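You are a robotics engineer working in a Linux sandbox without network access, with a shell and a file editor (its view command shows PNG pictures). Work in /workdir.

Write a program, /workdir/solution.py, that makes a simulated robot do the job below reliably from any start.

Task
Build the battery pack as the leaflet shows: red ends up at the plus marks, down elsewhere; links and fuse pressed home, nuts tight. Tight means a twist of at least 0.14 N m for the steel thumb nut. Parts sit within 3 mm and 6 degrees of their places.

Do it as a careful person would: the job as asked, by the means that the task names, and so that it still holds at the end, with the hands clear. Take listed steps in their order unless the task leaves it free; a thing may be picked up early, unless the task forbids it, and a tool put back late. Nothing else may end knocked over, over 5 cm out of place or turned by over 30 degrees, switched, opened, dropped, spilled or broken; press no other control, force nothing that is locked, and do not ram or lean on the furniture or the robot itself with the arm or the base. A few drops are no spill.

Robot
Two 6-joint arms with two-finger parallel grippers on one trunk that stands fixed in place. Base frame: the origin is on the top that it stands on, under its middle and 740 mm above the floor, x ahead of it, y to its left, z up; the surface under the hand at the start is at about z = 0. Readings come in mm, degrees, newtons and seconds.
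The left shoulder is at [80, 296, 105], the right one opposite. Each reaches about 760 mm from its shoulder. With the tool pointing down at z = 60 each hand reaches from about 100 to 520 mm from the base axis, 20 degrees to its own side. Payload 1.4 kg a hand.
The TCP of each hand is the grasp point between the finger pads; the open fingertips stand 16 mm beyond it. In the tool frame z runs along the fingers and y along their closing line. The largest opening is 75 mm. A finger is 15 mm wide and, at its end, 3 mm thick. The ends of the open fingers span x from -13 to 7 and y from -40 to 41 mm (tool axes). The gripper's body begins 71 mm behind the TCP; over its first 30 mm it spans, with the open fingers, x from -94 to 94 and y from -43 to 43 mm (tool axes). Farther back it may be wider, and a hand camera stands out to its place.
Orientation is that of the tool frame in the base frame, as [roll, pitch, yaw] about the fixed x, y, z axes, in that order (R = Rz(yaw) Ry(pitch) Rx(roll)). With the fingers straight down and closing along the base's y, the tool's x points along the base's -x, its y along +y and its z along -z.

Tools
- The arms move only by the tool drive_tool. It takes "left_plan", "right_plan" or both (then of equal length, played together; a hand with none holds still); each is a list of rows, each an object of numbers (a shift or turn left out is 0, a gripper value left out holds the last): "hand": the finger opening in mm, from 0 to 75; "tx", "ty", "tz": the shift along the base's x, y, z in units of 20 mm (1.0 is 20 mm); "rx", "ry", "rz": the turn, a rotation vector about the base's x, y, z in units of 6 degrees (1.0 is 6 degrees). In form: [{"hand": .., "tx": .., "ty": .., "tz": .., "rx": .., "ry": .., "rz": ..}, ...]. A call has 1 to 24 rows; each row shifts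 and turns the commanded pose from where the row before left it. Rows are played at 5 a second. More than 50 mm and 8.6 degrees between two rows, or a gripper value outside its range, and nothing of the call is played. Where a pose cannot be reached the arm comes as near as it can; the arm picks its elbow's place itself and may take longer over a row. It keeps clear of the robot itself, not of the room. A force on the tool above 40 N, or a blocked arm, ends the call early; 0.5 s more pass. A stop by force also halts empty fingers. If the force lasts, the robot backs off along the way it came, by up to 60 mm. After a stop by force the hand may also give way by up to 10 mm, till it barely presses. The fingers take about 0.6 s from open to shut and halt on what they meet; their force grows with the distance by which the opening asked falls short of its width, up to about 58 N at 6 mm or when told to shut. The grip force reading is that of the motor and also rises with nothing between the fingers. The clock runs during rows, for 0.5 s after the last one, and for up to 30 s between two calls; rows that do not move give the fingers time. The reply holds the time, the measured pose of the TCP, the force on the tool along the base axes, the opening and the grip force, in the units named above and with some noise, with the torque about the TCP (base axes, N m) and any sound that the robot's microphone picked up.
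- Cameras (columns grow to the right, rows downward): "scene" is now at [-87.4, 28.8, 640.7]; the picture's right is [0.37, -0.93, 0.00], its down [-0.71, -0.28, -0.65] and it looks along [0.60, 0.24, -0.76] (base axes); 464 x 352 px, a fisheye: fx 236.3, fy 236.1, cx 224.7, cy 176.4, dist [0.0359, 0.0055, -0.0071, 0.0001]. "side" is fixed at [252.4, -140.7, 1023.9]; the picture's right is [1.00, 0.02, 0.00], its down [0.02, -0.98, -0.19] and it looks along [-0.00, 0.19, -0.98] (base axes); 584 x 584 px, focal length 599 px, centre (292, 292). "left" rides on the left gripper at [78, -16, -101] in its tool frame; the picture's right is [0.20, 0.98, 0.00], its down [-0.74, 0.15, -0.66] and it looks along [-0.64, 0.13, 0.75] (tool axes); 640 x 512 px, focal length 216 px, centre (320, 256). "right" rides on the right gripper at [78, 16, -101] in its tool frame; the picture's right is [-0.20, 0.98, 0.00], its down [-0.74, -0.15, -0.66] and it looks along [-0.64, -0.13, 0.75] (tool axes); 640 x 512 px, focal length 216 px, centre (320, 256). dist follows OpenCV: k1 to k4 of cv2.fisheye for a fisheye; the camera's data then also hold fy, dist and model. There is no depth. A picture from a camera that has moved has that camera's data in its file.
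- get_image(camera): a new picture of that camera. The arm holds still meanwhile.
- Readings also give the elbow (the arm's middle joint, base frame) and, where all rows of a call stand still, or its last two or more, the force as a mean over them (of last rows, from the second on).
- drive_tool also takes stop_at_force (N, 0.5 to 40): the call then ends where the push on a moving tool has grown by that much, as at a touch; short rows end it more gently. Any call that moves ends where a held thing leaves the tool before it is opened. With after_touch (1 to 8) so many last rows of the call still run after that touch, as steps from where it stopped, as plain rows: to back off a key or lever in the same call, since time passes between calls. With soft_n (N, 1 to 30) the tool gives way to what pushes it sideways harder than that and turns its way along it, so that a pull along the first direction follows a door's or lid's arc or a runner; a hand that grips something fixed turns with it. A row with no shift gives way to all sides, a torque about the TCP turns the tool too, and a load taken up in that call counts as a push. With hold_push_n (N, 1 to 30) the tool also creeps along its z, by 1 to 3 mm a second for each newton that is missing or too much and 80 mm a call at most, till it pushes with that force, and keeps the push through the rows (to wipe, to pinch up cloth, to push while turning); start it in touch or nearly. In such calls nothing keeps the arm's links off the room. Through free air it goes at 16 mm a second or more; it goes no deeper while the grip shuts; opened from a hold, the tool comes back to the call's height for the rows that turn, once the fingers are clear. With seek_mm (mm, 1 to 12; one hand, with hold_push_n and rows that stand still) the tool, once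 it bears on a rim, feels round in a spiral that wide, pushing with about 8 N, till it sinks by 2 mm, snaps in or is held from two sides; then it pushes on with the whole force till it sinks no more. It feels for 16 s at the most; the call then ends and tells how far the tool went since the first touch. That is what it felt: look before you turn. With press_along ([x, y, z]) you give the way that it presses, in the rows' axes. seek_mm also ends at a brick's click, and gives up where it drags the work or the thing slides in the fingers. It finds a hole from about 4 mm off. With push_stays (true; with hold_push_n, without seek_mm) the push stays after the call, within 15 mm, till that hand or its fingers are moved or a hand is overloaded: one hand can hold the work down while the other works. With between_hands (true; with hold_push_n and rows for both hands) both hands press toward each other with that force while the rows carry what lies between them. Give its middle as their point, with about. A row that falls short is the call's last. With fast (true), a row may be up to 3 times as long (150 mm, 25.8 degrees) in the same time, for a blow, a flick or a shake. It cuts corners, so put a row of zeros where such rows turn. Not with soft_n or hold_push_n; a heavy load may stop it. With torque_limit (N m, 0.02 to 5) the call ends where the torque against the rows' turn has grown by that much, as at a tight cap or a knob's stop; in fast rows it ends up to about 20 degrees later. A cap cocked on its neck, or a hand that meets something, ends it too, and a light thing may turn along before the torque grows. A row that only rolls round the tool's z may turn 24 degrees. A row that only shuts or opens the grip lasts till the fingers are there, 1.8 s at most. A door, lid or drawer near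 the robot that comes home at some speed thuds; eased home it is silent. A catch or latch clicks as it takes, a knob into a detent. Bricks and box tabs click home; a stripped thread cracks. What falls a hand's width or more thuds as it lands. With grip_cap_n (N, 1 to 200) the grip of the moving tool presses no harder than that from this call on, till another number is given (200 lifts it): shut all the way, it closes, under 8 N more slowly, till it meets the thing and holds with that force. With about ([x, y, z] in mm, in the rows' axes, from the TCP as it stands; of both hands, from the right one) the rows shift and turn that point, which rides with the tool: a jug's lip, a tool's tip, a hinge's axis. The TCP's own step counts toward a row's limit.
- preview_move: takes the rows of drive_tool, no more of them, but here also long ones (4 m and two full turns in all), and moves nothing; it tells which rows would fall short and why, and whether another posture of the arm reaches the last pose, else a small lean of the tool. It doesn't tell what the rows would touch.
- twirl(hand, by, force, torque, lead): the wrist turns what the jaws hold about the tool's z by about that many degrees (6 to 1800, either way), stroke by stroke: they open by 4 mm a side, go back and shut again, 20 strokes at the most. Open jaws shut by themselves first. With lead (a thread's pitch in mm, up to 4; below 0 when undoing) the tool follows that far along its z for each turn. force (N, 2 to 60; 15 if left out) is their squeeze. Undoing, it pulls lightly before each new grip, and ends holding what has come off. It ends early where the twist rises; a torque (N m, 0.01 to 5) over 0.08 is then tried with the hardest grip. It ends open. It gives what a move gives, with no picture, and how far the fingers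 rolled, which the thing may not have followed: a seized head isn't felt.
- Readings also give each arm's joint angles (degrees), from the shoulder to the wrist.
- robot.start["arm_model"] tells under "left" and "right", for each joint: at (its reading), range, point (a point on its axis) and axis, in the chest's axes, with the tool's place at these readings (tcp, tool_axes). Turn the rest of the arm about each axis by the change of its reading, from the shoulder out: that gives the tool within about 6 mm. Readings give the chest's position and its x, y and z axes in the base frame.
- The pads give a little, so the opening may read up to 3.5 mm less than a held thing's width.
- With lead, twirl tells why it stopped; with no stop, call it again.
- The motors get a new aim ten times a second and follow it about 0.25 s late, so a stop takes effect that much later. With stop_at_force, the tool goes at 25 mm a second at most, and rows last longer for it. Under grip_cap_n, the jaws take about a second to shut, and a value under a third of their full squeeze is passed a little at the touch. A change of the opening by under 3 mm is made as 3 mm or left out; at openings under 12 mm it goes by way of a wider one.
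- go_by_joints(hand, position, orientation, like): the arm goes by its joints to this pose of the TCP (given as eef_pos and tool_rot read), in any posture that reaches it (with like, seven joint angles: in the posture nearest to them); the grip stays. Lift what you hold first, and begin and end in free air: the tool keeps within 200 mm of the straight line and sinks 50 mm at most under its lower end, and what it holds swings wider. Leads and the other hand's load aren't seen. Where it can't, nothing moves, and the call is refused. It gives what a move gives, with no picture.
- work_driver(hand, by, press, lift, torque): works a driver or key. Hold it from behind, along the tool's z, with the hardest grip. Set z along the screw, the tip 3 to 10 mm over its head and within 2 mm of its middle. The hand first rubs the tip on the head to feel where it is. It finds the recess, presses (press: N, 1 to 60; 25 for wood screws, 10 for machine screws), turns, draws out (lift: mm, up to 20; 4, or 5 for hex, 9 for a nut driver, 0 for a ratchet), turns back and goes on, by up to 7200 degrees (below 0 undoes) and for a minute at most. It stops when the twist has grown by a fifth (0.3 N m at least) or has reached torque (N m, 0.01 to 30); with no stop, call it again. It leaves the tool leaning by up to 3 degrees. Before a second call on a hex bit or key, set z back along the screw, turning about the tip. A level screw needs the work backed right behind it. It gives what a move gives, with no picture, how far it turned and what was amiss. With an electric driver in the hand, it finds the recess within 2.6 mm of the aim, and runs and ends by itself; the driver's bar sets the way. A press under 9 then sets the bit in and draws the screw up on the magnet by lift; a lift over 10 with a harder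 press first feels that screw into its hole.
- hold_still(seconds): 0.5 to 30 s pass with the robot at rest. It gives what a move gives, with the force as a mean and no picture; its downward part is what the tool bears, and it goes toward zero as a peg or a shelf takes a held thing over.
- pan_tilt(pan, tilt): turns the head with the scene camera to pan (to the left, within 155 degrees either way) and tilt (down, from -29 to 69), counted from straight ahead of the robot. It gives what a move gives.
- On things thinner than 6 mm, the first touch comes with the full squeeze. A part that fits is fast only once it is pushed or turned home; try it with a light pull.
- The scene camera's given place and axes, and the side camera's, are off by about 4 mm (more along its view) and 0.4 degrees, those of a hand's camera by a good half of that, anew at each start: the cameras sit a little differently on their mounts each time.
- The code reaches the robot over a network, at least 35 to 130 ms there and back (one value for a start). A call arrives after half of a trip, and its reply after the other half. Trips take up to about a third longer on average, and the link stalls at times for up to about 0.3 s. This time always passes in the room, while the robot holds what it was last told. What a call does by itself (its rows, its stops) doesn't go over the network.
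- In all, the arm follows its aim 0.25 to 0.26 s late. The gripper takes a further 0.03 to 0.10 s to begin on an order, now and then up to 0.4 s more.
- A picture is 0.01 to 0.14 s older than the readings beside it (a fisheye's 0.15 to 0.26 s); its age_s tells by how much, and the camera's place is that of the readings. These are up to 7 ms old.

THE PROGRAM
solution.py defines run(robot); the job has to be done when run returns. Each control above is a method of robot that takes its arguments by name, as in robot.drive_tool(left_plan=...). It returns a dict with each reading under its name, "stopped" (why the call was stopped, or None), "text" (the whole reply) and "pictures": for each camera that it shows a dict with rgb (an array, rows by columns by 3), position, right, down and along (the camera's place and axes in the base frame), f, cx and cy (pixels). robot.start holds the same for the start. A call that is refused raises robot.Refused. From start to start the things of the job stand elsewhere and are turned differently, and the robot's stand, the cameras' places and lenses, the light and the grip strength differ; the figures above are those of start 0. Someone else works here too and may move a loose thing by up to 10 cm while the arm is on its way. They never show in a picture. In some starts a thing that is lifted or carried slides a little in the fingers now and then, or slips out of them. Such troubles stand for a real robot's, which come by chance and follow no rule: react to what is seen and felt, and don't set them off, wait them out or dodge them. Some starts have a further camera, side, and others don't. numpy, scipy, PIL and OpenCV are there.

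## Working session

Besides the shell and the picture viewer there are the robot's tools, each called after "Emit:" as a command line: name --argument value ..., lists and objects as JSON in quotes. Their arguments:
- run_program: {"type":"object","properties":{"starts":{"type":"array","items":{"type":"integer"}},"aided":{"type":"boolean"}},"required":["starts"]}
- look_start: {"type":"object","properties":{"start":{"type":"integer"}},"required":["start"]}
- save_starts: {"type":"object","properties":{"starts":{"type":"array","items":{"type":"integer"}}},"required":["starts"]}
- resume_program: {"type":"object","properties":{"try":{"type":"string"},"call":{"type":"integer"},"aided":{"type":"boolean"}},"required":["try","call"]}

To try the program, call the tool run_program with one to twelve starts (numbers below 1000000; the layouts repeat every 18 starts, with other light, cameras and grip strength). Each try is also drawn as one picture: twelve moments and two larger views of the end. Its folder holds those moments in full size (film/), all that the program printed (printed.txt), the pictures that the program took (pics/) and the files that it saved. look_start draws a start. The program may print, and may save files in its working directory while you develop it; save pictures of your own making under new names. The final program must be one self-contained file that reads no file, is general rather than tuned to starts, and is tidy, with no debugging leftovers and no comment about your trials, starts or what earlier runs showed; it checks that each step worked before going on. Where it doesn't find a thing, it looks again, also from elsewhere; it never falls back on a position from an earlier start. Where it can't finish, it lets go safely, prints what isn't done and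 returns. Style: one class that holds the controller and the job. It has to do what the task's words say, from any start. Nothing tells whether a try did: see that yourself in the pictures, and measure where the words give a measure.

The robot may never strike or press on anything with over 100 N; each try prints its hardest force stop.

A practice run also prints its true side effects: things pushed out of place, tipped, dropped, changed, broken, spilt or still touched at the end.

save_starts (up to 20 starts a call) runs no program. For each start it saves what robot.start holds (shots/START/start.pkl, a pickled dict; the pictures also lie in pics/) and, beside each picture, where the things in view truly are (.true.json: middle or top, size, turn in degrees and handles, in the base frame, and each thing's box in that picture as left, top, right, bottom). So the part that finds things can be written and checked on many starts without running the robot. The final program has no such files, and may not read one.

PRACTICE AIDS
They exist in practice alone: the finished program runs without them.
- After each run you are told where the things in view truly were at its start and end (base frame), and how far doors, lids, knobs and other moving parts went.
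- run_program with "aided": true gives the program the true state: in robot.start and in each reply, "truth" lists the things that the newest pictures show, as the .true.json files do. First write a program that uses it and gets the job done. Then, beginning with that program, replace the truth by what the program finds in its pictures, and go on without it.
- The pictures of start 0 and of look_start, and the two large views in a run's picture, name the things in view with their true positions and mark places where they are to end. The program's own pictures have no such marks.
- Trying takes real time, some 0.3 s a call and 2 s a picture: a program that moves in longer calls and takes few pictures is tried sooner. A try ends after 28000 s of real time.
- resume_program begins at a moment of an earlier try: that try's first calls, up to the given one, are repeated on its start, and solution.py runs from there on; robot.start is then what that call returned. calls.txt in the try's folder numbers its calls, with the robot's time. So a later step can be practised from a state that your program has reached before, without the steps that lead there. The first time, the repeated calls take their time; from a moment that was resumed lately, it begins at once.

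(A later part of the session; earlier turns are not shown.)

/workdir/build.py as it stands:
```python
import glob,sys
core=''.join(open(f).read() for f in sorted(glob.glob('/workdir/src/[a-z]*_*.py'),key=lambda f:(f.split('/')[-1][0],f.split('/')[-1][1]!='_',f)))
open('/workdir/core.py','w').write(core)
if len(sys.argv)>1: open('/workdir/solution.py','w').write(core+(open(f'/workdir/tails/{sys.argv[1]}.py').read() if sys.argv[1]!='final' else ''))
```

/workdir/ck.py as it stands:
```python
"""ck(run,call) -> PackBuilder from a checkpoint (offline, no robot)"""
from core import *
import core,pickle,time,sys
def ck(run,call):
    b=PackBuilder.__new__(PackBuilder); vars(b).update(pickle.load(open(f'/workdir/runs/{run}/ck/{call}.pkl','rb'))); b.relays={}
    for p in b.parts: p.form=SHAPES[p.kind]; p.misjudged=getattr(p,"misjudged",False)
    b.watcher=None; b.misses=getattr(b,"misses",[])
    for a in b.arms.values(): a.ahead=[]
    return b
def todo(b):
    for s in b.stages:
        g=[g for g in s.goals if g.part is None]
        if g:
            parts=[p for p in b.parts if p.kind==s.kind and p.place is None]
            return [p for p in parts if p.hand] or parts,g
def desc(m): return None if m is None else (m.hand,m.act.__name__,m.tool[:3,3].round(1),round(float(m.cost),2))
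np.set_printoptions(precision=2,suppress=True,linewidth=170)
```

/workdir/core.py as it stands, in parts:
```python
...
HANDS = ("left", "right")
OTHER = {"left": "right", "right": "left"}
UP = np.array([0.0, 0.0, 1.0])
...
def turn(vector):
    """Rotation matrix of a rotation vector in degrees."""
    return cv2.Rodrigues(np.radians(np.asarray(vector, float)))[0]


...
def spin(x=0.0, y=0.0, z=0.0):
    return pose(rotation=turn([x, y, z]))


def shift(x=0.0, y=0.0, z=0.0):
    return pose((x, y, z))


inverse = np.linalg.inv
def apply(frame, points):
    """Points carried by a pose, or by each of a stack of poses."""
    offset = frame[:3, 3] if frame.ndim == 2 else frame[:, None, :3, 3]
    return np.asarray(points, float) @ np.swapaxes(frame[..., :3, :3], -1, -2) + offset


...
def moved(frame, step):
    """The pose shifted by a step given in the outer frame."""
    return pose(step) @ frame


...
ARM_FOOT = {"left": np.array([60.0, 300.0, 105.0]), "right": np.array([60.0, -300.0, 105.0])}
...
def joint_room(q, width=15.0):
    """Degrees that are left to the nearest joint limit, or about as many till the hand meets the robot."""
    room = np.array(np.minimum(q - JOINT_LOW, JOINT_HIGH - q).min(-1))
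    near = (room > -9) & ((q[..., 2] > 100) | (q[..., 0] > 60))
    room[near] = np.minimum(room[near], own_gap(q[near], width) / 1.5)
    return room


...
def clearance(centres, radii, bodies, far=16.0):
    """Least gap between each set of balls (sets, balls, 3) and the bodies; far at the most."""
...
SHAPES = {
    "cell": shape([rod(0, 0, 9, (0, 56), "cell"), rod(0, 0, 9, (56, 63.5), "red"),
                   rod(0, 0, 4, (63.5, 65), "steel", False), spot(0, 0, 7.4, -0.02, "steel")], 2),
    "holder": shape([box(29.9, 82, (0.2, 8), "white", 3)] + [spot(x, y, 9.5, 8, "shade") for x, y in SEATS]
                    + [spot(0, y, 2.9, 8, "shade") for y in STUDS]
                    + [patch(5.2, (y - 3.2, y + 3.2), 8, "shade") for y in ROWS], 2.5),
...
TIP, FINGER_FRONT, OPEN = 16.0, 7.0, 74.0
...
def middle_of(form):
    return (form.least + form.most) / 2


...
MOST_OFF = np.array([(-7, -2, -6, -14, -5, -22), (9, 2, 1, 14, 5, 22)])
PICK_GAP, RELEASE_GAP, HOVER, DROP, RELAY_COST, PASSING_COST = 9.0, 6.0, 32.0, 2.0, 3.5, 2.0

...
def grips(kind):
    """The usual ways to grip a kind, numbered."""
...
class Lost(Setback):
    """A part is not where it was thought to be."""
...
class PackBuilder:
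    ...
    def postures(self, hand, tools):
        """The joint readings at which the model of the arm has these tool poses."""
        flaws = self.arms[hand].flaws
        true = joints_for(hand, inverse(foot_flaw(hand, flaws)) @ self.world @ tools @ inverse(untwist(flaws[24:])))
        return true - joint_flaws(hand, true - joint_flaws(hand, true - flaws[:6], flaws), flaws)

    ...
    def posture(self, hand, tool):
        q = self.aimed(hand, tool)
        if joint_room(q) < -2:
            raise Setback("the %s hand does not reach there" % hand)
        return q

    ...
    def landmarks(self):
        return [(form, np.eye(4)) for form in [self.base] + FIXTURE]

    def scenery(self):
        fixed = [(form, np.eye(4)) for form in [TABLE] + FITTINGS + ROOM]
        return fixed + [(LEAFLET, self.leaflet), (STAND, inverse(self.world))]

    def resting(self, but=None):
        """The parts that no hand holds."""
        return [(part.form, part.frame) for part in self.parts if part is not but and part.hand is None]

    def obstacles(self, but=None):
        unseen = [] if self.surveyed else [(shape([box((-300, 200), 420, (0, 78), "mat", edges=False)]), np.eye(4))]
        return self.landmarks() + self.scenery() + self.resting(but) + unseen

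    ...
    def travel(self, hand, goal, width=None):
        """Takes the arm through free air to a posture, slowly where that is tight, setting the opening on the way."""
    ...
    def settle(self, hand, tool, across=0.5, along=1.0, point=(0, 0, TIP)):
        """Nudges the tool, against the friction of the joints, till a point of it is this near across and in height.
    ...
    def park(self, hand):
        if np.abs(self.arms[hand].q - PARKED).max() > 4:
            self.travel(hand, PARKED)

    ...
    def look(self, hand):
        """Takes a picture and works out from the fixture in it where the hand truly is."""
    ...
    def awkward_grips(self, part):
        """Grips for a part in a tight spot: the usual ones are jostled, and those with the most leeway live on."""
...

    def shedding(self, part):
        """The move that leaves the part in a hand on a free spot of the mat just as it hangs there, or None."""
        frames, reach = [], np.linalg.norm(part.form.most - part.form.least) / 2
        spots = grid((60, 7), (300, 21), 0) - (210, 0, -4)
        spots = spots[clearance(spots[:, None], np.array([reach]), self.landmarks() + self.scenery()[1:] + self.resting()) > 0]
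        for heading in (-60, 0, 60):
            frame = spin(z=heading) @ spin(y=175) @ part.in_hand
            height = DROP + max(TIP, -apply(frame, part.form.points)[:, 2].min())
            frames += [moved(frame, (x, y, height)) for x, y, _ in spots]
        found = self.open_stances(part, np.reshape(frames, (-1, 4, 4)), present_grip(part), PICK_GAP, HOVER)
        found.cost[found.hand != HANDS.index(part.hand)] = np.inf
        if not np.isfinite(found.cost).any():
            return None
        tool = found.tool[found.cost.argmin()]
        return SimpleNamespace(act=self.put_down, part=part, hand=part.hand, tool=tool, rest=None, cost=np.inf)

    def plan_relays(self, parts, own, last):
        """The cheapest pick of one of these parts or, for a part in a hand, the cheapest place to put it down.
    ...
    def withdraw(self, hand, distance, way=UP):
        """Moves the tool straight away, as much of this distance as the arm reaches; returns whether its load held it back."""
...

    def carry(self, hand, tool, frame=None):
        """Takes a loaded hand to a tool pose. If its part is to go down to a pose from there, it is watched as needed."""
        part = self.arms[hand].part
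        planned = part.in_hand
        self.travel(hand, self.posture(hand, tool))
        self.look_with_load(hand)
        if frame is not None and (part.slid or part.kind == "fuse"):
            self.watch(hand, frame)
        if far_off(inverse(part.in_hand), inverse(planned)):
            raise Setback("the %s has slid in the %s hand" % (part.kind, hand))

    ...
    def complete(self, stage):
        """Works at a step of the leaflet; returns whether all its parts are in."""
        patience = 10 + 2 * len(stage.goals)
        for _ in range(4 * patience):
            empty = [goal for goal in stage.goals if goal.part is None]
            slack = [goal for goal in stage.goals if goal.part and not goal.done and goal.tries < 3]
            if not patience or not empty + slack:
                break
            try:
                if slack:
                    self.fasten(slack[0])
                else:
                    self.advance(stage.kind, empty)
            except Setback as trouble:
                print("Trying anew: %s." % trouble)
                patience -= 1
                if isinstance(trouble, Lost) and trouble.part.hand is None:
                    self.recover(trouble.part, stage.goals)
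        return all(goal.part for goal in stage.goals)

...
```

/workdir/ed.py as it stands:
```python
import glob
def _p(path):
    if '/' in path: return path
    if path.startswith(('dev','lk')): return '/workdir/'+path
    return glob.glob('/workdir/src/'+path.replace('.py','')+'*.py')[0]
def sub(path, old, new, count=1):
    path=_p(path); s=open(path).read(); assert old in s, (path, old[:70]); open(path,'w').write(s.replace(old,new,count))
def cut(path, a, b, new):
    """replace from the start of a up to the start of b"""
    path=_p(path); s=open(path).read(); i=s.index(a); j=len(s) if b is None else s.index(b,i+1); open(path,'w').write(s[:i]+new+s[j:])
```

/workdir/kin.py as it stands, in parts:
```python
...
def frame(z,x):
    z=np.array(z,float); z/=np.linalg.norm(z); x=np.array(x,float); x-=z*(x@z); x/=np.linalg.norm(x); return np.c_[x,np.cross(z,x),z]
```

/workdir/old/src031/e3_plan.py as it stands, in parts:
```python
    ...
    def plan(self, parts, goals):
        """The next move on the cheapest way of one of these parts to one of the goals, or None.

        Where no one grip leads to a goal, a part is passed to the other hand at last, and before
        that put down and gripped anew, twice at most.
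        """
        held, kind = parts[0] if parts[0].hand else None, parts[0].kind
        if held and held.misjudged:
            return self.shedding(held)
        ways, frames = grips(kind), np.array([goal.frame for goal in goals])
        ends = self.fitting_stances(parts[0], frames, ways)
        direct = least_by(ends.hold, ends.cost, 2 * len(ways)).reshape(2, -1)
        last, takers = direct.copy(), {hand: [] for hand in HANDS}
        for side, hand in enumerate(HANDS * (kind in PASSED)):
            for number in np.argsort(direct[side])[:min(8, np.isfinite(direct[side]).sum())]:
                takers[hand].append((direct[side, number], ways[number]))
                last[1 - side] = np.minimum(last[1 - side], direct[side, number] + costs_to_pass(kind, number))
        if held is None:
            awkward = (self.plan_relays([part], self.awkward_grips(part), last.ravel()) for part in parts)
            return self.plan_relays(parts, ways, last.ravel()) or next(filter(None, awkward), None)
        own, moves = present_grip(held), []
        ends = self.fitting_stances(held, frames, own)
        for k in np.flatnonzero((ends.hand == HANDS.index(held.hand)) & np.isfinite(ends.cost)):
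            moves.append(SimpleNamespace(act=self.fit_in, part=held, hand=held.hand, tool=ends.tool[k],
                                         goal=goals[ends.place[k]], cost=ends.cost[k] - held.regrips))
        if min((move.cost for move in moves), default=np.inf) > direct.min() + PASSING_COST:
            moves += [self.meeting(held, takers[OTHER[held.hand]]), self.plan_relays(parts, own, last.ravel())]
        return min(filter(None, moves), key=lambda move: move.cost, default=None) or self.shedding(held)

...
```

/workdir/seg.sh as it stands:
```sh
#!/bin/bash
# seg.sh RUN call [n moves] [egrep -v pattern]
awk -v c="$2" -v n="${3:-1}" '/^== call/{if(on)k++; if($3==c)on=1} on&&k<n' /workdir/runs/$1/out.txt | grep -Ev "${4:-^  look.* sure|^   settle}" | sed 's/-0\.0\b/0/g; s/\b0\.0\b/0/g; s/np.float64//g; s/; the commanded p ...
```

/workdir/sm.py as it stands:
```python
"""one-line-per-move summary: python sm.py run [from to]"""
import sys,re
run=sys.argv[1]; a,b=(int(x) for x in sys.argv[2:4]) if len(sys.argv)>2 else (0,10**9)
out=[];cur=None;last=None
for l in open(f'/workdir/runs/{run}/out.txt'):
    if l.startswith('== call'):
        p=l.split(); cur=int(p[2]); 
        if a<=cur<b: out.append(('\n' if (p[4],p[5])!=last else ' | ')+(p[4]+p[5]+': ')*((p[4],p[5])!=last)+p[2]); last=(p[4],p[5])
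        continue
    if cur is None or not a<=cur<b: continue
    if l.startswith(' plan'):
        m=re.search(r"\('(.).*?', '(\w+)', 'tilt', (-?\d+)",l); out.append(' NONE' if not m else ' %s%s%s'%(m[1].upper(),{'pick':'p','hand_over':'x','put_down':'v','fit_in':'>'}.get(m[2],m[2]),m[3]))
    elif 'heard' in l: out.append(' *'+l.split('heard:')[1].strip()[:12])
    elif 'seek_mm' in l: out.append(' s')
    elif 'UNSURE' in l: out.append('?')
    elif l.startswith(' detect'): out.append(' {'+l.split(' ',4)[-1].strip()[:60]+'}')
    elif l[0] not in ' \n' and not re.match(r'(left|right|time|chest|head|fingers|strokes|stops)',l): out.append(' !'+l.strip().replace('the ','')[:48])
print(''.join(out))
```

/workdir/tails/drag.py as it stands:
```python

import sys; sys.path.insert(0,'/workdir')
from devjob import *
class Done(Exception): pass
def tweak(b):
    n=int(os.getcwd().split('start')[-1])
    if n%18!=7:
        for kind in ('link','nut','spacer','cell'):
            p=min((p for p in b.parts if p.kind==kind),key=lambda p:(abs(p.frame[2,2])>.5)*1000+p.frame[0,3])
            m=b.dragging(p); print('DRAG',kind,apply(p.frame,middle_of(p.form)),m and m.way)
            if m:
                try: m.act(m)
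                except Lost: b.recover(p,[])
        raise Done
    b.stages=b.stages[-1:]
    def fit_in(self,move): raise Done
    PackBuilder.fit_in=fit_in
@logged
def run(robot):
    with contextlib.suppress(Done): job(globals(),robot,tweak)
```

```bash
cd /workdir && cp old/src031/{d_grips,e3_plan,e4_handle}.py src/ && cat > /tmp/x.py <<'E'
import sys; sys.path.insert(0,'/workdir')
from ed import *
sub('e3_','''            awkward = (self.plan_relays([part], self.awkward_grips(part), last.ravel()) for part in parts)
            return self.plan_relays(parts, ways, last.ravel()) or next(filter(None, awkward), None)
''','''            return next(filter(None, self.first_moves(parts, last.ravel())), None)
''')
sub('e3_','''    def shedding(self, part):''','''    def first_moves(self, parts, last):
        """Moves to begin with, or None each: a pick by a usual grip, picks by awkward ones, pushes out of tight spots.

        A part at whose spot several tries have failed is rather pushed than gripped awkwardly.
        """
        yield self.plan_relays(parts, grips(parts[0].kind), last)
        sure = [part for part in parts if part.rechecked]
        yield from (self.shoving(part) for part in sure if part.doubtful and not part.shoved)
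        yield from (self.plan_relays([part], self.awkward_grips(part), last) for part in parts)
        yield from (self.shoving(part) for part in sure)

    def shoving(self, part):
        """The move that pushes a part with the shut fingertips to a freer spot, farther from the arms' feet; or None."""
        points, bodies = apply(part.frame, part.form.points[::4]), self.obstacles(part)
        middle, floor, options = apply(part.frame, middle_of(part.form)), max(0, points[:, 2].min()), []
        walls = [(form, frame) for form, frame in bodies if apply(frame, [form.least, form.most])[:, 2].max() > floor + 3]
        for way in [turn(heading * UP)[:, 0] for heading in range(0, 360, 10)]:
            gaps = clearance(points + np.linspace(0, SHOVE, 9)[:, None, None] * way, np.zeros(len(points)), walls)
            from_feet = min(np.hypot(*(apply(self.world, middle + SHOVE * way) - ARM_FOOT[hand])[:2]) for hand in HANDS)
            if gaps.min() > min(gaps[0], 1) - 0.5:
                options.append((gaps[-1] + min(from_feet, 150) / 2 + self.random.uniform(0, 4), way))
        leaning = np.array([spin(z=yaw) @ spin(y=lean) @ spin(x=skew) @ shift(z=-TIP)
                            for yaw in range(0, 360, 10) for lean in (175, 185, 195) for skew in (-20, -10, 0, 10, 20)])
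        for (_, way), hand in itertools.product(sorted(options, key=lambda option: -option[0]), HANDS):
            tools = moved(leaning, middle * (1, 1, 0) + (floor + 2.8) * UP + (((points - middle) @ way).min() - 11) * way)
            for step, near in ((0 * UP, self.resting()), (HOVER * UP, []), (SHOVE * way, []), (SHOVE * way / 2, [])):
                tools = tools[joint_room(self.postures(hand, moved(tools, step))) > 4]
                if len(tools):
                    tools = tools[self.gaps(hand, self.postures(hand, moved(tools, step)), 0, bodies + near) > 1]
                if not len(tools):
                    break
            else:
                tool = tools[np.argmax(np.abs(way @ tools[:, :3, :2]).max(1) - tools[:, 2, 2])]
                return SimpleNamespace(act=self.shove, part=part, hand=hand, tool=tool, way=way, cost=np.inf)
        return None

    def shedding(self, part):''')
sub('e3_',' if part.doubtful and not part.shoved)',' if part.doubtful and self.random.random() < 0.7)')
sub('e3_','is rather pushed than','is mostly pushed rather than')
sub('d_','PICK_GAP, RELEASE_GAP, HOVER, DROP, RELAY_COST, PASSING_COST = 9.0, 6.0, 32.0, 2.0, 3.5, 2.0','PICK_GAP, RELEASE_GAP, HOVER, DROP, SHOVE = 9.0, 6.0, 32.0, 2.0, 50.0\nRELAY_COST, PASSING_COST = 3.5, 2.0')
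sub('e4_','''    def carry(self, hand, tool, frame=None):''','''    def shove(self, move):
        """Pushes a part along with the shut fingertips; it has to be found again after that."""
        hand, part = move.hand, move.part
        self.park(OTHER[hand])
        self.travel(hand, self.posture(hand, moved(move.tool, HOVER * UP)), 0)
        for step in [HOVER * UP, 12 * UP, *np.linspace(0, SHOVE, 6)[:, None] * move.way]:
            self.look(hand)
            if self.settle(hand, moved(move.tool, step), 1.5, 0.8):
                break
        self.withdraw(hand, HOVER)
        part.frame = moved(part.frame, step * (0.8, 0.8, 0))
        raise Lost(part, "the %s had to be pushed out of its spot" % part.kind)

    def carry(self, hand, tool, frame=None):''')
E
python /tmp/x.py; sed -i 's/b.dragging/b.shoving/' tails/drag.py; python build.py drag; cat > /tmp/a.py <<'E'
import sys; sys.path.insert(0,'/workdir')
from ck import *
print({k:len(f.points) for k,f in SHAPES.items()})
for r,c in [('031_start115',1365),('031_start115',1371),('031_start115',1515),('032_start115',1609),('032_start115',2211),('033_start79',312),('033_start79',143),('033_start61',143),('033_start115',230)]:
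    b=ck(r,c); parts,g=todo(b); parts[0].rechecked=True; t=time.time(); m=b.shoving(parts[0]); print(c,parts[0].frame[:3,0],m and (m.hand,m.way,m.tool[:3,2],m.tool[:3,0],apply(m.tool,(0,0,16)).round(1)),round(time.time()-t))
import glob
b=ck('031_start110',min(int(f.split('/')[-1][:-4]) for f in glob.glob('runs/031_start110/ck/*.pkl')))
for p in b.parts[1:]:
    t=time.time(); m=b.shoving(p); print(p.kind,p.frame[:3,3].round(),m and (m.hand,m.way,m.tool[:3,2],apply(m.tool,(0,0,16)).round(1)),round(time.time()-t))
E
python /tmp/a.py| sed 's/np.float64//g; s/array//g'
```

```text
{'cell': 135, 'holder': 524, 'link': 224, 'spacer': 56, 'board': 392, 'nut': 172, 'fuse': 172}
1365 [-0.76  0.26 -0.59] ('right', ([-0., -1.,  0.]), ([-0.17, -0.09, -0.98]), ([-0.  , -1.  ,  0.09]), ([-136.8, -132. ,    3.2])) 1
1371 [-0.88  0.19 -0.43] ('right', ([0., 1., 0.]), ([-0.35,  0.02, -0.94]), ([-0.17,  0.98,  0.09]), ([-140.7, -174.8,    3.1])) 0
1515 [-0.88  0.2  -0.42] ('right', ([0., 1., 0.]), ([-0.34,  0.08, -0.94]), ([-0.  , -1.  , -0.09]), ([-140.8, -174.9,    3.1])) 0
1609 [-0.99  0.15 -0.  ] ('right', ([-0.17,  0.98,  0.  ]), ([-0.17, -0.09, -0.98]), ([-0.  , -1.  ,  0.09]), ([-137.3, -176.5,    2.9])) 0
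2211 [-0.99  0.17 -0.  ] ('right', ([-0.17,  0.98,  0.  ]), ([-0.17, -0.09, -0.98]), ([-0.  , -1.  ,  0.09]), ([-137.2, -176.3,    3. ])) 0
312 [-0.99  0.11 -0.  ] ('right', ([0., 1., 0.]), ([-0.34,  0.08, -0.94]), ([-0.  , -1.  , -0.09]), ([-142. , -177.6,    2.9])) 0
143 [-0.99  0.12  0.  ] ('right', ([-0.17,  0.98,  0.  ]), ([-0.16, -0.11, -0.98]), ([ 0.17, -0.98,  0.09]), ([-137.2, -172.7,    3. ])) 0
143 [-1.    0.01  0.  ] ('right', ([0., 1., 0.]), ([-0.17,  0.09, -0.98]), ([-0.  , -1.  , -0.09]), ([-139.7, -173.1,    2.9])) 0
230 [-0.91  0.41 -0.  ] ('right', ([-0.17,  0.98,  0.  ]), ([-0.35,  0.02, -0.94]), ([ 0.17, -0.98, -0.09]), ([-146.8, -178.1,    2.9])) 0
board [80.  0. 18.] ('left', ([ 0.34, -0.94,  0.  ]), ([ 0.03, -0.08, -1.  ]), ([48.5, 87.1, 21. ])) 0
cell [ 93. 211.  10.] ('left', ([0.17, 0.98, 0.  ]), ([ 0.  ,  0.09, -1.  ]), ([ 89.3, 191.5,  13. ])) 1
cell [136. 199.   0.] None 1
cell [-138.  276.    0.] ('left', ([-0.5 , -0.87,  0.  ]), ([-0.06, -0.07, -1.  ]), ([-128.1,  293. ,    3. ])) 0
cell [-121.  142.   10.] ('left', ([ 0.77, -0.64,  0.  ]), ([ 0.19, -0.05, -0.98]), ([-135.8,  154.5,   12.9])) 0
cell [ 26. 132.  10.] ('left', ([-0.98, -0.17,  0.  ]), ([-0.09, -0.02, -1.  ]), ([ 45.6, 135.5,  12.9])) 0
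cell [-127.  228.   10.] ('left', ([-0., -1.,  0.]), ([-0.25, -0.04, -0.97]), ([-127. ,  247.1,   13. ])) 0
cell [133. 162.   0.] ('left', ([ 0.34, -0.94,  0.  ]), ([ 0.32, -0.14, -0.94]), ([126.1, 180.7,   3. ])) 0
cell [ 29. 289.   0.] ('left', ([0.87, 0.5 , 0.  ]), ([ 0.22, -0.22, -0.95]), ([ 11.6, 279.3,   2.8])) 1
link [-144. -304.    6.] ('right', ([ 0.98, -0.17,  0.  ]), ([-0.32,  0.14, -0.94]), ([-174.2, -299.4,    3. ])) 0
link [  37. -323.    7.] ('right', ([1., 0., 0.]), ([-0.  , -0.09, -1.  ]), ([  18.3, -323. ,    3.1])) 0
link [ -55. -129.   16.] ('left', ([ 0.34, -0.94,  0.  ]), ([ 0.14, -0.13, -0.98]), ([-67.3, -96.8,  13. ])) 0
link [-228. -103.    6.] ('left', ([0.98, 0.17, 0.  ]), ([-0.04, -0.35, -0.94]), ([-255.3, -108.3,    3. ])) 0
fuse [ -18. -281.    7.] ('right', ([-0.94, -0.34,  0.  ]), ([-0.09,  0.17, -0.98]), ([  -0.8, -273.9,    3.4])) 1
spacer [138.  41.   0.] ('left', ([ 0.17, -0.98,  0.  ]), ([ 0.32, -0.14, -0.94]), ([134.9,  57. ,   2.9])) 0
spacer [ 71. 110.  10.] ('left', ([ 0.98, -0.17,  0.  ]), ([-0.  , -0.09, -1.  ]), ([ 54.9, 112.7,  12.8])) 0
nut [  37. -200.   10.] ('right', ([0.34, 0.94, 0.  ]), ([ 0.08, -0.03, -1.  ]), ([  30. , -219.1,   12.9])) 0
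nut [ 115. -143.   10.] ('right', ([ 0.17, -0.98,  0.  ]), ([ 0.16,  0.11, -0.98]), ([ 118., -124.,    3.])) 0
```

```bash
cd /workdir && cat > /tmp/x.py <<'E'
import sys; sys.path.insert(0,'/workdir')
from ed import *
sub('e3_','gaps.min() > min(gaps[0], 1) - 0.5:','gaps.min() > min(gaps[0], 2) - 1.5:')
E
python /tmp/x.py; python build.py drag; python /tmp/a.py | head -4 | sed 's/np.float64//g; s/array//g'
```

```text
{'cell': 135, 'holder': 524, 'link': 224, 'spacer': 56, 'board': 392, 'nut': 172, 'fuse': 172}
1365 [-0.76  0.26 -0.59] ('right', ([-0., -1.,  0.]), ([-0.17, -0.09, -0.98]), ([-0.  , -1.  ,  0.09]), ([-136.8, -132. ,    3.2])) 1
1371 [-0.88  0.19 -0.43] ('right', ([0., 1., 0.]), ([-0.35,  0.02, -0.94]), ([-0.17,  0.98,  0.09]), ([-140.7, -174.8,    3.1])) 0
1515 [-0.88  0.2  -0.42] ('right', ([0., 1., 0.]), ([-0.34,  0.08, -0.94]), ([-0.  , -1.  , -0.09]), ([-140.8, -174.9,    3.1])) 0
```

Emit:
run_program --starts '[115,79,61,110]' --aided true

```text
start 115: the program ran to its end; ended at 1624 s after 733 calls; force stops 0; side effects: none; picture: runs/034_start115/film.png
truly, at the start (base frame, mm): light blue lithium cell middle [286.0, 180.0, 33.0], turned -74.0 degrees; light blue lithium cell middle [266.0, 10.0, 43.0], turned 2.0 degrees; light blue lithium cell middle [172.0, 28.0, 43.0], turned -132.0 degrees; light blue lithium cell middle [222.0, 15.0, 43.0], turned -90.0 degrees; light blue lithium cell middle [308.0, 117.0, 43.0], turned -90.0 degrees; light blue lithium cell middle [400.0, 120.0, 43.0], turned 99.0 degrees; light blue lithium cell middle [396.0, 35.0, 43.0], turned -169.0 degrees; light blue lithium cell middle [310.0, 39.0, 43.0], turned -10.0 degrees; white cell holder middle [203.0, -110.0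, 22.0], turned -90.0 degrees; black spacer middle [417.0, -310.0, 7.0], turned -151.0 degrees; black spacer middle [426.0, -125.0, 7.0], turned 38.0 degrees; protection board middle [375.0, -110.0, 25.0], turned -90.0 degrees; orange link middle [333.0, -353.0, 17.0], turned 22.0 degrees; orange link middle [238.0, -303.0, 17.0], turned -95.0 degrees; orange link middle [271.0, -429.0, 7.0], turned 168.0 degrees; steel thumb nut middle [284.0, -222.0, 17.0], turned 102.0 degrees
truly, at the end (base frame, mm): light blue lithium cell middle [286.0, 180.0, 33.0], turned -74.0 degrees; light blue lithium cell middle [266.0, 10.0, 43.0], turned 2.0 degrees; light blue lithium cell middle [172.0, 28.0, 43.0], turned -132.0 degrees; light blue lithium cell middle [222.0, 15.0, 43.0], turned -90.0 degrees; light blue lithium cell middle [308.0, 117.0, 43.0], turned -90.0 degrees; light blue lithium cell middle [400.0, 120.0, 43.0], turned 99.0 degrees; light blue lithium cell middle [396.0, 35.0, 43.0], turned -169.0 degrees; light blue lithium cell middle [310.0, 39.0, 43.0], turned -10.0 degrees; white cell holder middle [203.0, -110.0, 22.0], turned -90.0 degrees; black spacer middle [417.0, -310.0, 7.0], turned -151.0 degrees; black spacer middle [426.0, -125.0, 7.0], turned 38.0 degrees; protection board middle [375.0, -110.0, 25.0], turned -90.0 degrees; orange link middle [333.0, -353.0, 17.0], turned 22.0 degrees; orange link middle [238.0, -303.0, 17.0], turned -95.0 degrees; orange link middle [271.0, -429.0, 7.0], turned 168.0 degrees; orange link middle [178.0, -400.0, 7.0], turned -86.0 degrees
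calls 733 pics 303 sim 1624 cpu 203 wait 1098

start 79: the program ran to its end; ended at 1676 s after 762 calls; force stops 0; side effects: pack fuse is still touched; picture: runs/034_start79/film.png
truly, at the start (base frame, mm): light blue lithium cell middle [286.0, 180.0, 33.0], turned -74.0 degrees; light blue lithium cell middle [266.0, 10.0, 43.0], turned 2.0 degrees; light blue lithium cell middle [172.0, 28.0, 43.0], turned -132.0 degrees; light blue lithium cell middle [222.0, 15.0, 43.0], turned -90.0 degrees; light blue lithium cell middle [308.0, 117.0, 43.0], turned -90.0 degrees; light blue lithium cell middle [400.0, 120.0, 43.0], turned 99.0 degrees; light blue lithium cell middle [396.0, 35.0, 43.0], turned -169.0 degrees; light blue lithium cell middle [310.0, 39.0, 43.0], turned -10.0 degrees; white cell holder middle [203.0, -110.0, 22.0], turned -90.0 degrees; black spacer middle [417.0, -310.0, 7.0], turned -151.0 degrees; black spacer middle [426.0, -125.0, 7.0], turned 38.0 degrees; protection board middle [375.0, -110.0, 25.0], turned -90.0 degrees; orange link middle [333.0, -353.0, 17.0], turned 22.0 degrees; orange link middle [238.0, -303.0, 17.0], turned -95.0 degrees; orange link middle [271.0, -429.0, 7.0], turned 168.0 degrees; steel thumb nut middle [284.0, -222.0, 17.0], turned 102.0 degrees
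truly, at the end (base frame, mm): light blue lithium cell middle [286.0, 180.0, 33.0], turned -74.0 degrees; light blue lithium cell middle [266.0, 10.0, 43.0], turned 2.0 degrees; light blue lithium cell middle [172.0, 28.0, 43.0], turned -132.0 degrees; light blue lithium cell middle [222.0, 15.0, 43.0], turned -90.0 degrees; light blue lithium cell middle [308.0, 117.0, 43.0], turned -90.0 degrees; light blue lithium cell middle [400.0, 120.0, 43.0], turned 99.0 degrees; light blue lithium cell middle [396.0, 35.0, 43.0], turned -169.0 degrees; light blue lithium cell middle [310.0, 39.0, 43.0], turned -10.0 degrees; white cell holder middle [203.0, -110.0, 22.0], turned -90.0 degrees; black spacer middle [417.0, -310.0, 7.0], turned -151.0 degrees; black spacer middle [426.0, -125.0, 7.0], turned 38.0 degrees; protection board middle [375.0, -110.0, 25.0], turned -90.0 degrees; orange link middle [333.0, -353.0, 17.0], turned 22.0 degrees; orange link middle [238.0, -303.0, 17.0], turned -95.0 degrees; orange link middle [271.0, -429.0, 7.0], turned 168.0 degrees; orange link middle [178.0, -400.0, 7.0], turned -86.0 degrees
calls 762 pics 314 sim 1676 cpu 211 wait 1131

start 61: the program ran to its end; ended at 247 s after 134 calls; force stops 0; side effects: pack fuse is still touched; picture: runs/034_start61/film.png
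truly, at the start (base frame, mm): light blue lithium cell middle [286.0, 180.0, 33.0], turned -74.0 degrees; light blue lithium cell middle [266.0, 10.0, 43.0], turned 2.0 degrees; light blue lithium cell middle [172.0, 28.0, 43.0], turned -132.0 degrees; light blue lithium cell middle [222.0, 15.0, 43.0], turned -90.0 degrees; light blue lithium cell middle [308.0, 117.0, 43.0], turned -90.0 degrees; light blue lithium cell middle [400.0, 120.0, 43.0], turned 99.0 degrees; light blue lithium cell middle [396.0, 35.0, 43.0], turned -169.0 degrees; light blue lithium cell middle [310.0, 39.0, 43.0], turned -10.0 degrees; white cell holder middle [203.0, -110.0, 22.0], turned -90.0 degrees; black spacer middle [417.0, -310.0, 7.0], turned -151.0 degrees; black spacer middle [426.0, -125.0, 7.0], turned 38.0 degrees; protection board middle [375.0, -110.0, 25.0], turned -90.0 degrees; orange link middle [333.0, -353.0, 17.0], turned 22.0 degrees; orange link middle [238.0, -303.0, 17.0], turned -95.0 degrees; orange link middle [271.0, -429.0, 7.0], turned 168.0 degrees; orange link middle [178.0, -400.0, 7.0], turned -86.0 degrees
truly, at the end (base frame, mm): light blue lithium cell middle [286.0, 180.0, 33.0], turned -74.0 degrees; light blue lithium cell middle [266.0, 10.0, 43.0], turned 2.0 degrees; light blue lithium cell middle [172.0, 28.0, 43.0], turned -132.0 degrees; light blue lithium cell middle [222.0, 15.0, 43.0], turned -90.0 degrees; light blue lithium cell middle [308.0, 117.0, 43.0], turned -90.0 degrees; light blue lithium cell middle [400.0, 120.0, 43.0], turned 99.0 degrees; light blue lithium cell middle [396.0, 35.0, 43.0], turned -169.0 degrees; light blue lithium cell middle [310.0, 39.0, 43.0], turned -10.0 degrees; white cell holder middle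 [203.0, -110.0, 22.0], turned -90.0 degrees; black spacer middle [417.0, -310.0, 7.0], turned -151.0 degrees; black spacer middle [426.0, -125.0, 7.0], turned 38.0 degrees; protection board middle [375.0, -110.0, 25.0], turned -90.0 degrees; orange link middle [333.0, -353.0, 17.0], turned 22.0 degrees; orange link middle [238.0, -303.0, 17.0], turned -95.0 degrees; orange link middle [271.0, -429.0, 7.0], turned 168.0 degrees; orange link middle [178.0, -400.0, 7.0], turned -86.0 degrees
calls 134 pics 46 sim 247 cpu 49 wait 187

start 110: the program ran to its end; ended at 318 s after 176 calls; force stops 0; side effects: none; picture: runs/034_start110/film.png
truly, at the start (base frame, mm): light blue lithium cell middle [157.0, 216.0, 33.0], turned -172.0 degrees; light blue lithium cell middle [324.0, 229.0, 33.0], turned -121.0 degrees; light blue lithium cell middle [168.0, 168.0, 43.0], turned 29.0 degrees; light blue lithium cell middle [174.0, 82.0, 43.0], turned 89.0 degrees; light blue lithium cell middle [431.0, 139.0, 33.0], turned -92.0 degrees; light blue lithium cell middle [321.0, 72.0, 43.0], turned 80.0 degrees; light blue lithium cell middle [388.0, 151.0, 43.0], turned 17.0 degrees; light blue lithium cell middle [428.0, 102.0, 33.0], turned -71.0 degrees; white cell holder middle [203.0, -60.0, 22.0], turned -90.0 degrees; black spacer middle [433.0, -19.0, 7.0], turned -38.0 degrees; black spacer middle [366.0, 50.0, 17.0], turned -167.0 degrees; protection board middle [375.0, -60.0, 25.0], turned -90.0 degrees; orange link middle [66.0, -164.0, 7.0], turned 28.0 degrees; orange link middle [334.0, -383.0, 7.0], turned 177.0 degrees; orange link middle [239.0, -188.0, 17.0], turned -24.0 degrees; orange link middle [152.0, -365.0,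 7.0], turned 112.0 degrees
truly, at the end (base frame, mm): light blue lithium cell middle [129.0, 180.0, 33.0], turned -169.0 degrees; light blue lithium cell middle [324.0, 229.0, 33.0], turned -121.0 degrees; light blue lithium cell middle [44.0, 87.0, 9.0], turned -164.0 degrees; light blue lithium cell middle [174.0, 82.0, 43.0], turned 89.0 degrees; light blue lithium cell middle [431.0, 139.0, 33.0], turned -92.0 degrees; light blue lithium cell middle [321.0, 72.0, 43.0], turned 80.0 degrees; light blue lithium cell middle [388.0, 151.0, 43.0], turned 17.0 degrees; light blue lithium cell middle [428.0, 102.0, 33.0], turned -71.0 degrees; white cell holder middle [203.0, -60.0, 22.0], turned -90.0 degrees; black spacer middle [433.0, -19.0, 7.0], turned -38.0 degrees; black spacer middle [398.0, 76.0, 17.0], turned -171.0 degrees; protection board middle [375.0, -60.0, 25.0], turned -90.0 degrees; orange link middle [107.0, -150.0, 7.0], turned 27.0 degrees; orange link middle [334.0, -383.0, 7.0], turned 177.0 degrees; orange link middle [239.0, -188.0, 17.0], turned -24.0 degrees; orange link middle [152.0, -365.0, 7.0], turned 112.0 degrees
calls 176 pics 65 sim 318 cpu 58 wait 226
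```

```bash
cd /workdir; for s in 115 79 61; do python sm.py 034_start$s | tail -1 | sed 's/Trying anew: //g; s/fuse had to be pushed out of its sp/D/g; s/} {[^}]*}?* {[^}]*}/}../g' | cut -c1-1300; done; grep -v "look" runs/034_start110/out.txt | tail -22 | cut -c1-130;  W=200 ./seg.sh 034_start115 $(grep -B1 -m1 "'shove'" runs/034_start115/out.txt | head -1 | awk '{print $3}') 1 | head -12
```

```text
fuse1: 56 NONE !no way to handle fuse. {1s fu[-137 -156 8]0.78t} | 62 Rshove-11 !D {1s fu[-136 -200 8]0.74t} | 89 NONE !no way to handle fuse. {2s fu[-136 -200 8]0.78t} | 95 NONE !no way to handle fuse. {2s fu[-136 -200 8]0.70t}? {3s fu[-136 -200 8]0.68t}? {2s fu[-136 -200 8]0.71t} | 166 NONE !no way to handle fuse. {2s fu[-136 -201 7]0.57t}.. | 244 NONE !no way to handle fuse. {1s fu[-136 -200 9]0.57t}.. | 318 NONE !no way to handle fuse. {1s fu[-136 -201 9]0.58t} {2s fu[-136 -200 8]0.57t} | 360 NONE !no way to handle fuse. {1s fu[-136 -201 7]0.50t}.. | 432 NONE !no way to handle fuse. {2s fu[-136 -201 7]0.52t}? {2s fu[-136 -200 8]0.51t} {2s fu[-136 -200 8]0.55t} | 506 NONE !no way to handle fuse. {2s fu[-136 -200 9]0.54t}.. | 582 NONE !no way to handle fuse. {1s fu[-136 -200 9]0.57t}.. | 655 NONE !no way to handle fuse. {2s fu[-136 -200 9]0.58t}.. !Not done: fuse.
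fuse1: 52 NONE !no way to handle fuse. {1s fu[-137 -156 8]0.79t} | 60 NONE !no way to handle fuse. {1s fu[-137 -156 8]0.71t}.. | 135 NONE !no way to handle fuse. {1s fu[-137 -156 8]0.64t}.. | 206 NONE !no way to handle fuse. {2s fu[-137 -156 8]0.58t}.. | 281 NONE !no way to handle fuse. {1s fu[-137 -156 8]0.56t}.. | 357 NONE !no way to handle fuse. {1s fu[-137 -156 8]0.59t}.. | 433 NONE !no way to handle fuse. {2s fu[-137 -156 8]0.58t}? {2s fu[-137 -156 8]0.57t}? {2s fu[-137 -156 8]0.57t} | 512 NONE !no way to handle fuse. {1s fu[-137 -156 8]0.58t}? {2s fu[-137 -156 8]0.56t}? {2s fu[-137 -156 8]0.56t} | 586 NONE !no way to handle fuse. {1s fu[-137 -156 8]0.57t}.. | 659 NONE !no way to handle fuse. {1s fu[-137 -156 8]0.56t}.. | 731 Rp-6 !right hand missed fuse. {2s fu[-149 -144 7]0.67t} | 750 Rp-19 | 762 R>-21
fuse1: 51 NONE !no way to handle fuse. {1s fu[-172 -92 3]0.55} | 58 Rp0 | 74 Rv0 | 90 Lp10 | 111 Lx-60 | 134 R>20
   settle 1 [-3.0 -9.0 -0.2] -> [-0.1 -0.1 0.5] 0.1deg
 detect 3 views 3s nu[131 -104 10]0.63
DRAG spacer [ 71.05 109.88  17.04] [0.64 0.77 0.  ]
   settle 2 [-5.1 1.6 -0.6] -> [0.6 -0.9 -0.0] 0.2deg
   settle 2 [1.1 -0.5 19.6] -> [-0.9 0.9 0.1] 0.2deg
   settle 2 [-1.0 0.9 11.9] -> [-0.8 0.1 -0.4] 0.2deg
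   settle 2 [-7.1 -7.5 -1.5] -> [0.9 -0.8 -0.3] 0.2deg
   settle 2 [-5.4 -8.8 -0.1] -> [-0.3 0.9 -0.2] 0.2deg
   settle 1 [-6.7 -6.8 -0.6] -> [-0.8 0.1 -0.4] 0.2deg
   settle 3 [-7.1 -7.6 -0.7] -> [0.1 -0.7 0.3] 0.2deg
   settle 1 [-5.4 -7.8 0.6] -> [-0.2 -0.6 0.2] 0.3deg
 detect 3 views 1s sp[103 136 10]0.73
DRAG cell [-138.04  275.87   32.64] [-0.5  -0.87  0.  ]
   settle 1 [2.6 -2.5 2.3] -> [-0.2 -0.4 0.3] 0.3deg
   settle 3 [-0.7 0.2 19.8] -> [-0.6 0.2 -0.8] 0.4deg
   settle 2 [-0.7 0.9 11.1] -> [-0.6 -0.5 0.5] 0.4deg
   settle 2 [4.6 8.3 0.5] -> [0.4 -0.1 -0.3] 0.3deg
   settle 3 [5.6 8.7 -0.7] -> [-0.2 -0.3 -0.3] 0.3deg
   settle 1 [5.1 8.8 -0.5] -> [0.5 -0.7 0.8] 0.2deg
   settle 1 [5.9 8.6 1.0] -> [-0.6 0.1 0.3] 0.1deg
   settle 1 [4.2 9.4 0.1] -> [-1.2 -0.1 0.3] 0.6deg
 detect 3 views 1s ce[-166 240 0]0.78
== call 62 t=163 fuse 1 cpu 36 MB 334
plan 2.2s ('right', 'shove', 'tilt', -11, '[-134.1 -130.8 18.9]', 'cost inf', False)
Trying anew: the fuse had to be pushed out of its spot.
standing 3 WRONG fuse e0.12/61 o0.00 BAD [0 0 -0.1] 0.0deg 
detect 3 views 1s fu[-136 -200 8]0.74t
```

```bash
cd /workdir && cat > /tmp/x.py <<'E'
import sys; sys.path.insert(0,'/workdir')
from ed import *
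cut('e3_','    def shoving(self, part):','    def shedding(self, part):','''    def ways_out(self, part):
        """Level directions in which a part is free to slide, first those to open spots far from the arms' feet."""
        points, options = apply(part.frame, part.form.points[::4]), []
        walls = [(form, frame) for form, frame in self.obstacles(part)
                 if apply(frame, [form.least, form.most])[:, 2].max() > max(0, points[:, 2].min()) + 3]
        feet = apply(inverse(self.world), list(ARM_FOOT.values())) - points.mean(0)
        for way in [turn(heading * UP)[:, 0] for heading in range(0, 360, 10)]:
            gaps = clearance(points + np.linspace(0, SHOVE, 9)[:, None, None] * way, np.zeros(len(points)), walls)
            before, after = (min(150, np.hypot(*(feet - length * way).T[:2]).min()) for length in (0, SHOVE))
            if gaps.min() > min(gaps[0], 4) - 1.5 and after > before - 1:
                options.append((gaps[-1] + after / 2 + self.random.uniform(0, 4), way))
        return [way for _, way in sorted(options, key=lambda option: -option[0])]

    def shoving(self, part):
        """The move that pushes a part out of its spot with the shut fingertips, or None."""
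        points, middle = apply(part.frame, part.form.points), apply(part.frame, middle_of(part.form))
        middle[2] = max(0, points[:, 2].min()) + 2.8
        leaning = np.array([spin(z=yaw) @ spin(y=lean) @ spin(x=skew) @ shift(z=-TIP)
                            for yaw in range(0, 360, 10) for lean in (175, 185, 195) for skew in (-20, -10, 0, 10, 20)])
        for way, aside, hand in itertools.product(self.ways_out(part)[:12], (0, 2.5, -2.5, 5, -5), HANDS):
            tools = moved(leaning, middle + (((points - middle) @ way).min() - 11) * way + aside * np.cross(UP, way))
            path = [length * way + height * UP for height in (0, HOVER) for length in np.linspace(0, SHOVE, 6)]
            for k, step in enumerate(path):
                tools = tools[joint_room(self.postures(hand, moved(tools, step))) > 4]
                if len(tools):
                    q, itself = self.postures(hand, moved(tools, step)), [(part.form, part.frame)] * (k == 0)
                    tools = tools[(self.gaps(hand, q, 0, self.landmarks() + self.scenery() + itself) > 1)
                                  & (self.gaps(hand, q, 0, self.resting(part)) > 4)]
                if not len(tools):
                    break
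            else:
                tool = tools[np.argmax(np.abs(way @ tools[:, :3, :2]).max(1) - tools[:, 2, 2])]
                return SimpleNamespace(act=self.shove, part=part, hand=hand, tool=tool, way=way, cost=np.inf)
        return None

''')
E
python /tmp/x.py; python build.py drag; sed -i "s/('033_start115',230)/('033_start115',230),('034_start115',89),('034_start79',60),('034_start79',135)/; s/^for p in b.parts.1:./for p in b.parts[2:6]/" /tmp/a.py; python /tmp/a.py | sed 's/np.float64//g; s/array//g'
```

```text
{'cell': 135, 'holder': 524, 'link': 224, 'spacer': 56, 'board': 392, 'nut': 172, 'fuse': 172}
1365 [-0.76  0.26 -0.59] ('right', ([0., 1., 0.]), ([-0.32, -0.14, -0.94]), ([-0.17,  0.98, -0.09]), ([-139.3, -174.7,    3.2])) 1
1371 [-0.88  0.19 -0.43] ('right', ([-0.34,  0.94,  0.  ]), ([-0.34,  0.08, -0.94]), ([-0.  , -1.  , -0.09]), ([-138.5, -175.2,    3.1])) 0
1515 [-0.88  0.2  -0.42] ('right', ([-0.34,  0.94,  0.  ]), ([-0.34,  0.08, -0.94]), ([-0.  , -1.  , -0.09]), ([-138.7, -175.2,    3.1])) 0
1609 [-0.99  0.15 -0.  ] ('right', ([-0.34,  0.94,  0.  ]), ([-0.34,  0.08, -0.94]), ([-0.  , -1.  , -0.09]), ([-138.6, -177. ,    2.9])) 0
2211 [-0.99  0.17 -0.  ] ('right', ([-0.34,  0.94,  0.  ]), ([-0.34,  0.08, -0.94]), ([-0.  , -1.  , -0.09]), ([-138.6, -176.8,    3. ])) 0
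312 [-0.99  0.11 -0.  ] ('right', ([-0.17,  0.98,  0.  ]), ([-0.35,  0.02, -0.94]), ([ 0.17, -0.98, -0.09]), ([-141. , -177.8,    2.9])) 0
143 [-0.99  0.12  0.  ] ('right', ([-0.34,  0.94,  0.  ]), ([-0.34,  0.08, -0.94]), ([-0.  , -1.  , -0.09]), ([-138.6, -173.3,    3. ])) 0
143 [-1.    0.01  0.  ] ('right', ([-0.34,  0.94,  0.  ]), ([-0.19,  0.05, -0.98]), ([ 0.17, -0.98, -0.09]), ([-137.4, -173.8,    2.9])) 0
230 [-0.91  0.41 -0.  ] ('right', ([-0.17,  0.98,  0.  ]), ([-0.35,  0.02, -0.94]), ([ 0.17, -0.98, -0.09]), ([-146.8, -178.1,    2.9])) 0
89 [-0.7   0.3  -0.65] ('right', ([-0., -1.,  0.]), ([-0.34, -0.08, -0.94]), ([-0.  , -1.  ,  0.09]), ([-140.5, -176.1,    3.2])) 1
60 [-0.76  0.24 -0.6 ] ('right', ([0., 1., 0.]), ([-0.32, -0.14, -0.94]), ([-0.17,  0.98, -0.09]), ([-139.4, -174.6,    3.1])) 1
135 [-0.77  0.24 -0.59] ('right', ([0., 1., 0.]), ([-0.35,  0.02, -0.94]), ([-0.17,  0.98,  0.09]), ([-141.8, -174.6,    3.2])) 1
cell [ 93. 211.  10.] ('left', ([0.34, 0.94, 0.  ]), ([ 0.17,  0.09, -0.98]), ([ 90.6, 190.7,  13. ])) 2
cell [136. 199.   0.] None 5
cell [-138.  276.    0.] ('left', ([-0.5 , -0.87,  0.  ]), ([-0.17, -0.2 , -0.97]), ([-128. ,  293.1,    3. ])) 1
cell [-121.  142.   10.] ('left', ([-0.77,  0.64,  0.  ]), ([-0.07,  0.06, -1.  ]), ([-105.5,  129.1,   12.9])) 0
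```

```bash
cd /workdir
for d in runs/031_start{108,109,110,111,112,113,116,117,122,123,124}; do echo "== ${d#*start}"; python sm.py $(basename $d) | grep -E '!Trying|NONE| s s|\?\?' | sed 's/Trying anew: //g; s/!The battery pack is built.//' | cut -c1-330; done
```

```text
== 108
cell1: 400 Lp1??? | 414 Lx-31 | 437 R>20
link3: 600 Rp21? | 619 Rx59 | 635 L>20 !link has slid in left hand. | 638 Lx100 | 662 R>20 !link has slid in right hand. | 670 Rx103? | 691 L>20 *snap
spacer2: 832 Rp20??? | 845 R>20
fuse1: 1302 Rp-2 !fuse is not seen as it was thought  {2s fu[-81 -90 13]0.83} | 1311 Rp35 | 1326 Rx68 | 1345 L>20 *snap 
== 109
cell4: 181 Lp10 | 193 Lx-89 | 215 R>35 s !cell does not go into its place. | 301 Rv5 !cell has slid in right hand. | 309 Rv5 !cell was left as it hung. {1s ce[-159 21 9]0.77} | 323 Lp10 | 338 Lv10 | 349 Lp10 | 364 Lx-93 | 380 R>20
spacer1: 865 Rp20 !spacer is not seen as it was though {0s sp[27 -214 10]0.89} | 874 Rp20 | 891 R>20
fuse1: 1279 Rp0 | 1293 Rv0 | 1309 Rp10????? | 1321 Rx-53 | 1341 L>20 *snap 
== 110
fuse1: 1302 Rp26 !fuse is not seen as it was thought  {1s fu[-18 -282 3]0.82} | 1313 Rp0 | 1324 Rv0 | 1335 Lp10 | 1358 Lx-44 | 1373 R>20 s *snap 
== 111
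cell1: 444 Lp20 !way to cell is blocked. | 461 Lp20 | 472 Lx-87 | 492 R>20
link4: 548 Rp-10?? !link is not seen as it was thought ?? {0s}??? {4s li[-163 -285 6]0.81} | 581 Rp0???? | 594 Rv0 | 603 Lp0 | 619 Lx-47 | 640 R>10 *snap
spacer1: 964 Rp20????? | 984 R>20
board1: 1010 Rp15??? | 1023 Rv44? | 1039 Rp-10 !board is not in right hand. {1s bo[-239 243 0]0.79} | 1063 Rp20????? | 1076 R>20
nut1: 1218 Rp20????? | 1234 Rv20 | 1242 Rp10 | 1254 R>10
== 112
cell1: 371 {1s ce[-131 277 9]0.72} !a cell had to be looked for again. | 417 Lp0????? | 428 Lx40 | 445 R>10
spacer2: 788 Rp20???? | 804 R>20
board1: 936 Rp20 !no clear way for right hand. | 936 Lp20 | 954 L>20
nut1: 1118 Rp25????? | 1141 Rv25 | 1151 Lp50 | 1166 Lv-40 | 1175 Lp10 | 1185 L>10
== 113
nut1: 1080 Lp20 | 1101 Lv20 | 1109 Lp10 !nut is not in left hand. {4s} {2s nu[71 148 24]0.76} | 1150 Lp40 | 1167 Lv-30 | 1177 Rp45 | 1190 Rv-26 | 1204 Lp10 | 1224 L>10
fuse1: 1330 Rp35????? | 1346 Rx75 | 1361 L>20 *snap 
== 116
spacer1: 928 Rp40????? | 942 Rv-30 | 957 Lp20 | 975 L>20
== 117
spacer2: 819 Rp20????? | 836 R>20
nut1: 1108 Rp20??? | 1126 Rv20 | 1134 Lp10 | 1146 L>10
== 122
cell4: 226 Lp0???? | 243 Lx-48 | 268 R>20
cell1: 398 Lp33??? | 416 Lx-46 | 435 R>35
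link3: 564 Rp10????? | 578 Rx-59 | 607 L>10 *snap
nut2: 957 Lp10 !nut is not seen as it was thought t {1s nu[14 -205 10]0.79} | 967 Lp10 | 985 L>10 s
== 123
cell3: 278 Rp20 !no clear way for left hand. | 278 Rp20 !no clear way for left hand. | 278 Rp20?? | 295 Rx-95 | 315 L>20
holder1: 471 Lp10 !holder is not seen as it was though {1s} {3s ho[-92 0 18]0.83} | 504 Lp10 | 521 L>10
fuse1: 1188 Rp11 !fuse is not seen as it was thought ? {1s fu[26 -345 3]0.78} | 1204 Rp20????? | 1214 Rx-45 | 1234 L>20 *snap 
== 124
nut2: 966 Rp20????? | 978 Rv20 | 986 Rp10 | 1000 R>10
nut1: 1118 Rp20????? | 1135 Rv20 | 1144 Lp50 | 1162 Lv-38 | 1177 Rp10 | 1192 R>10
```

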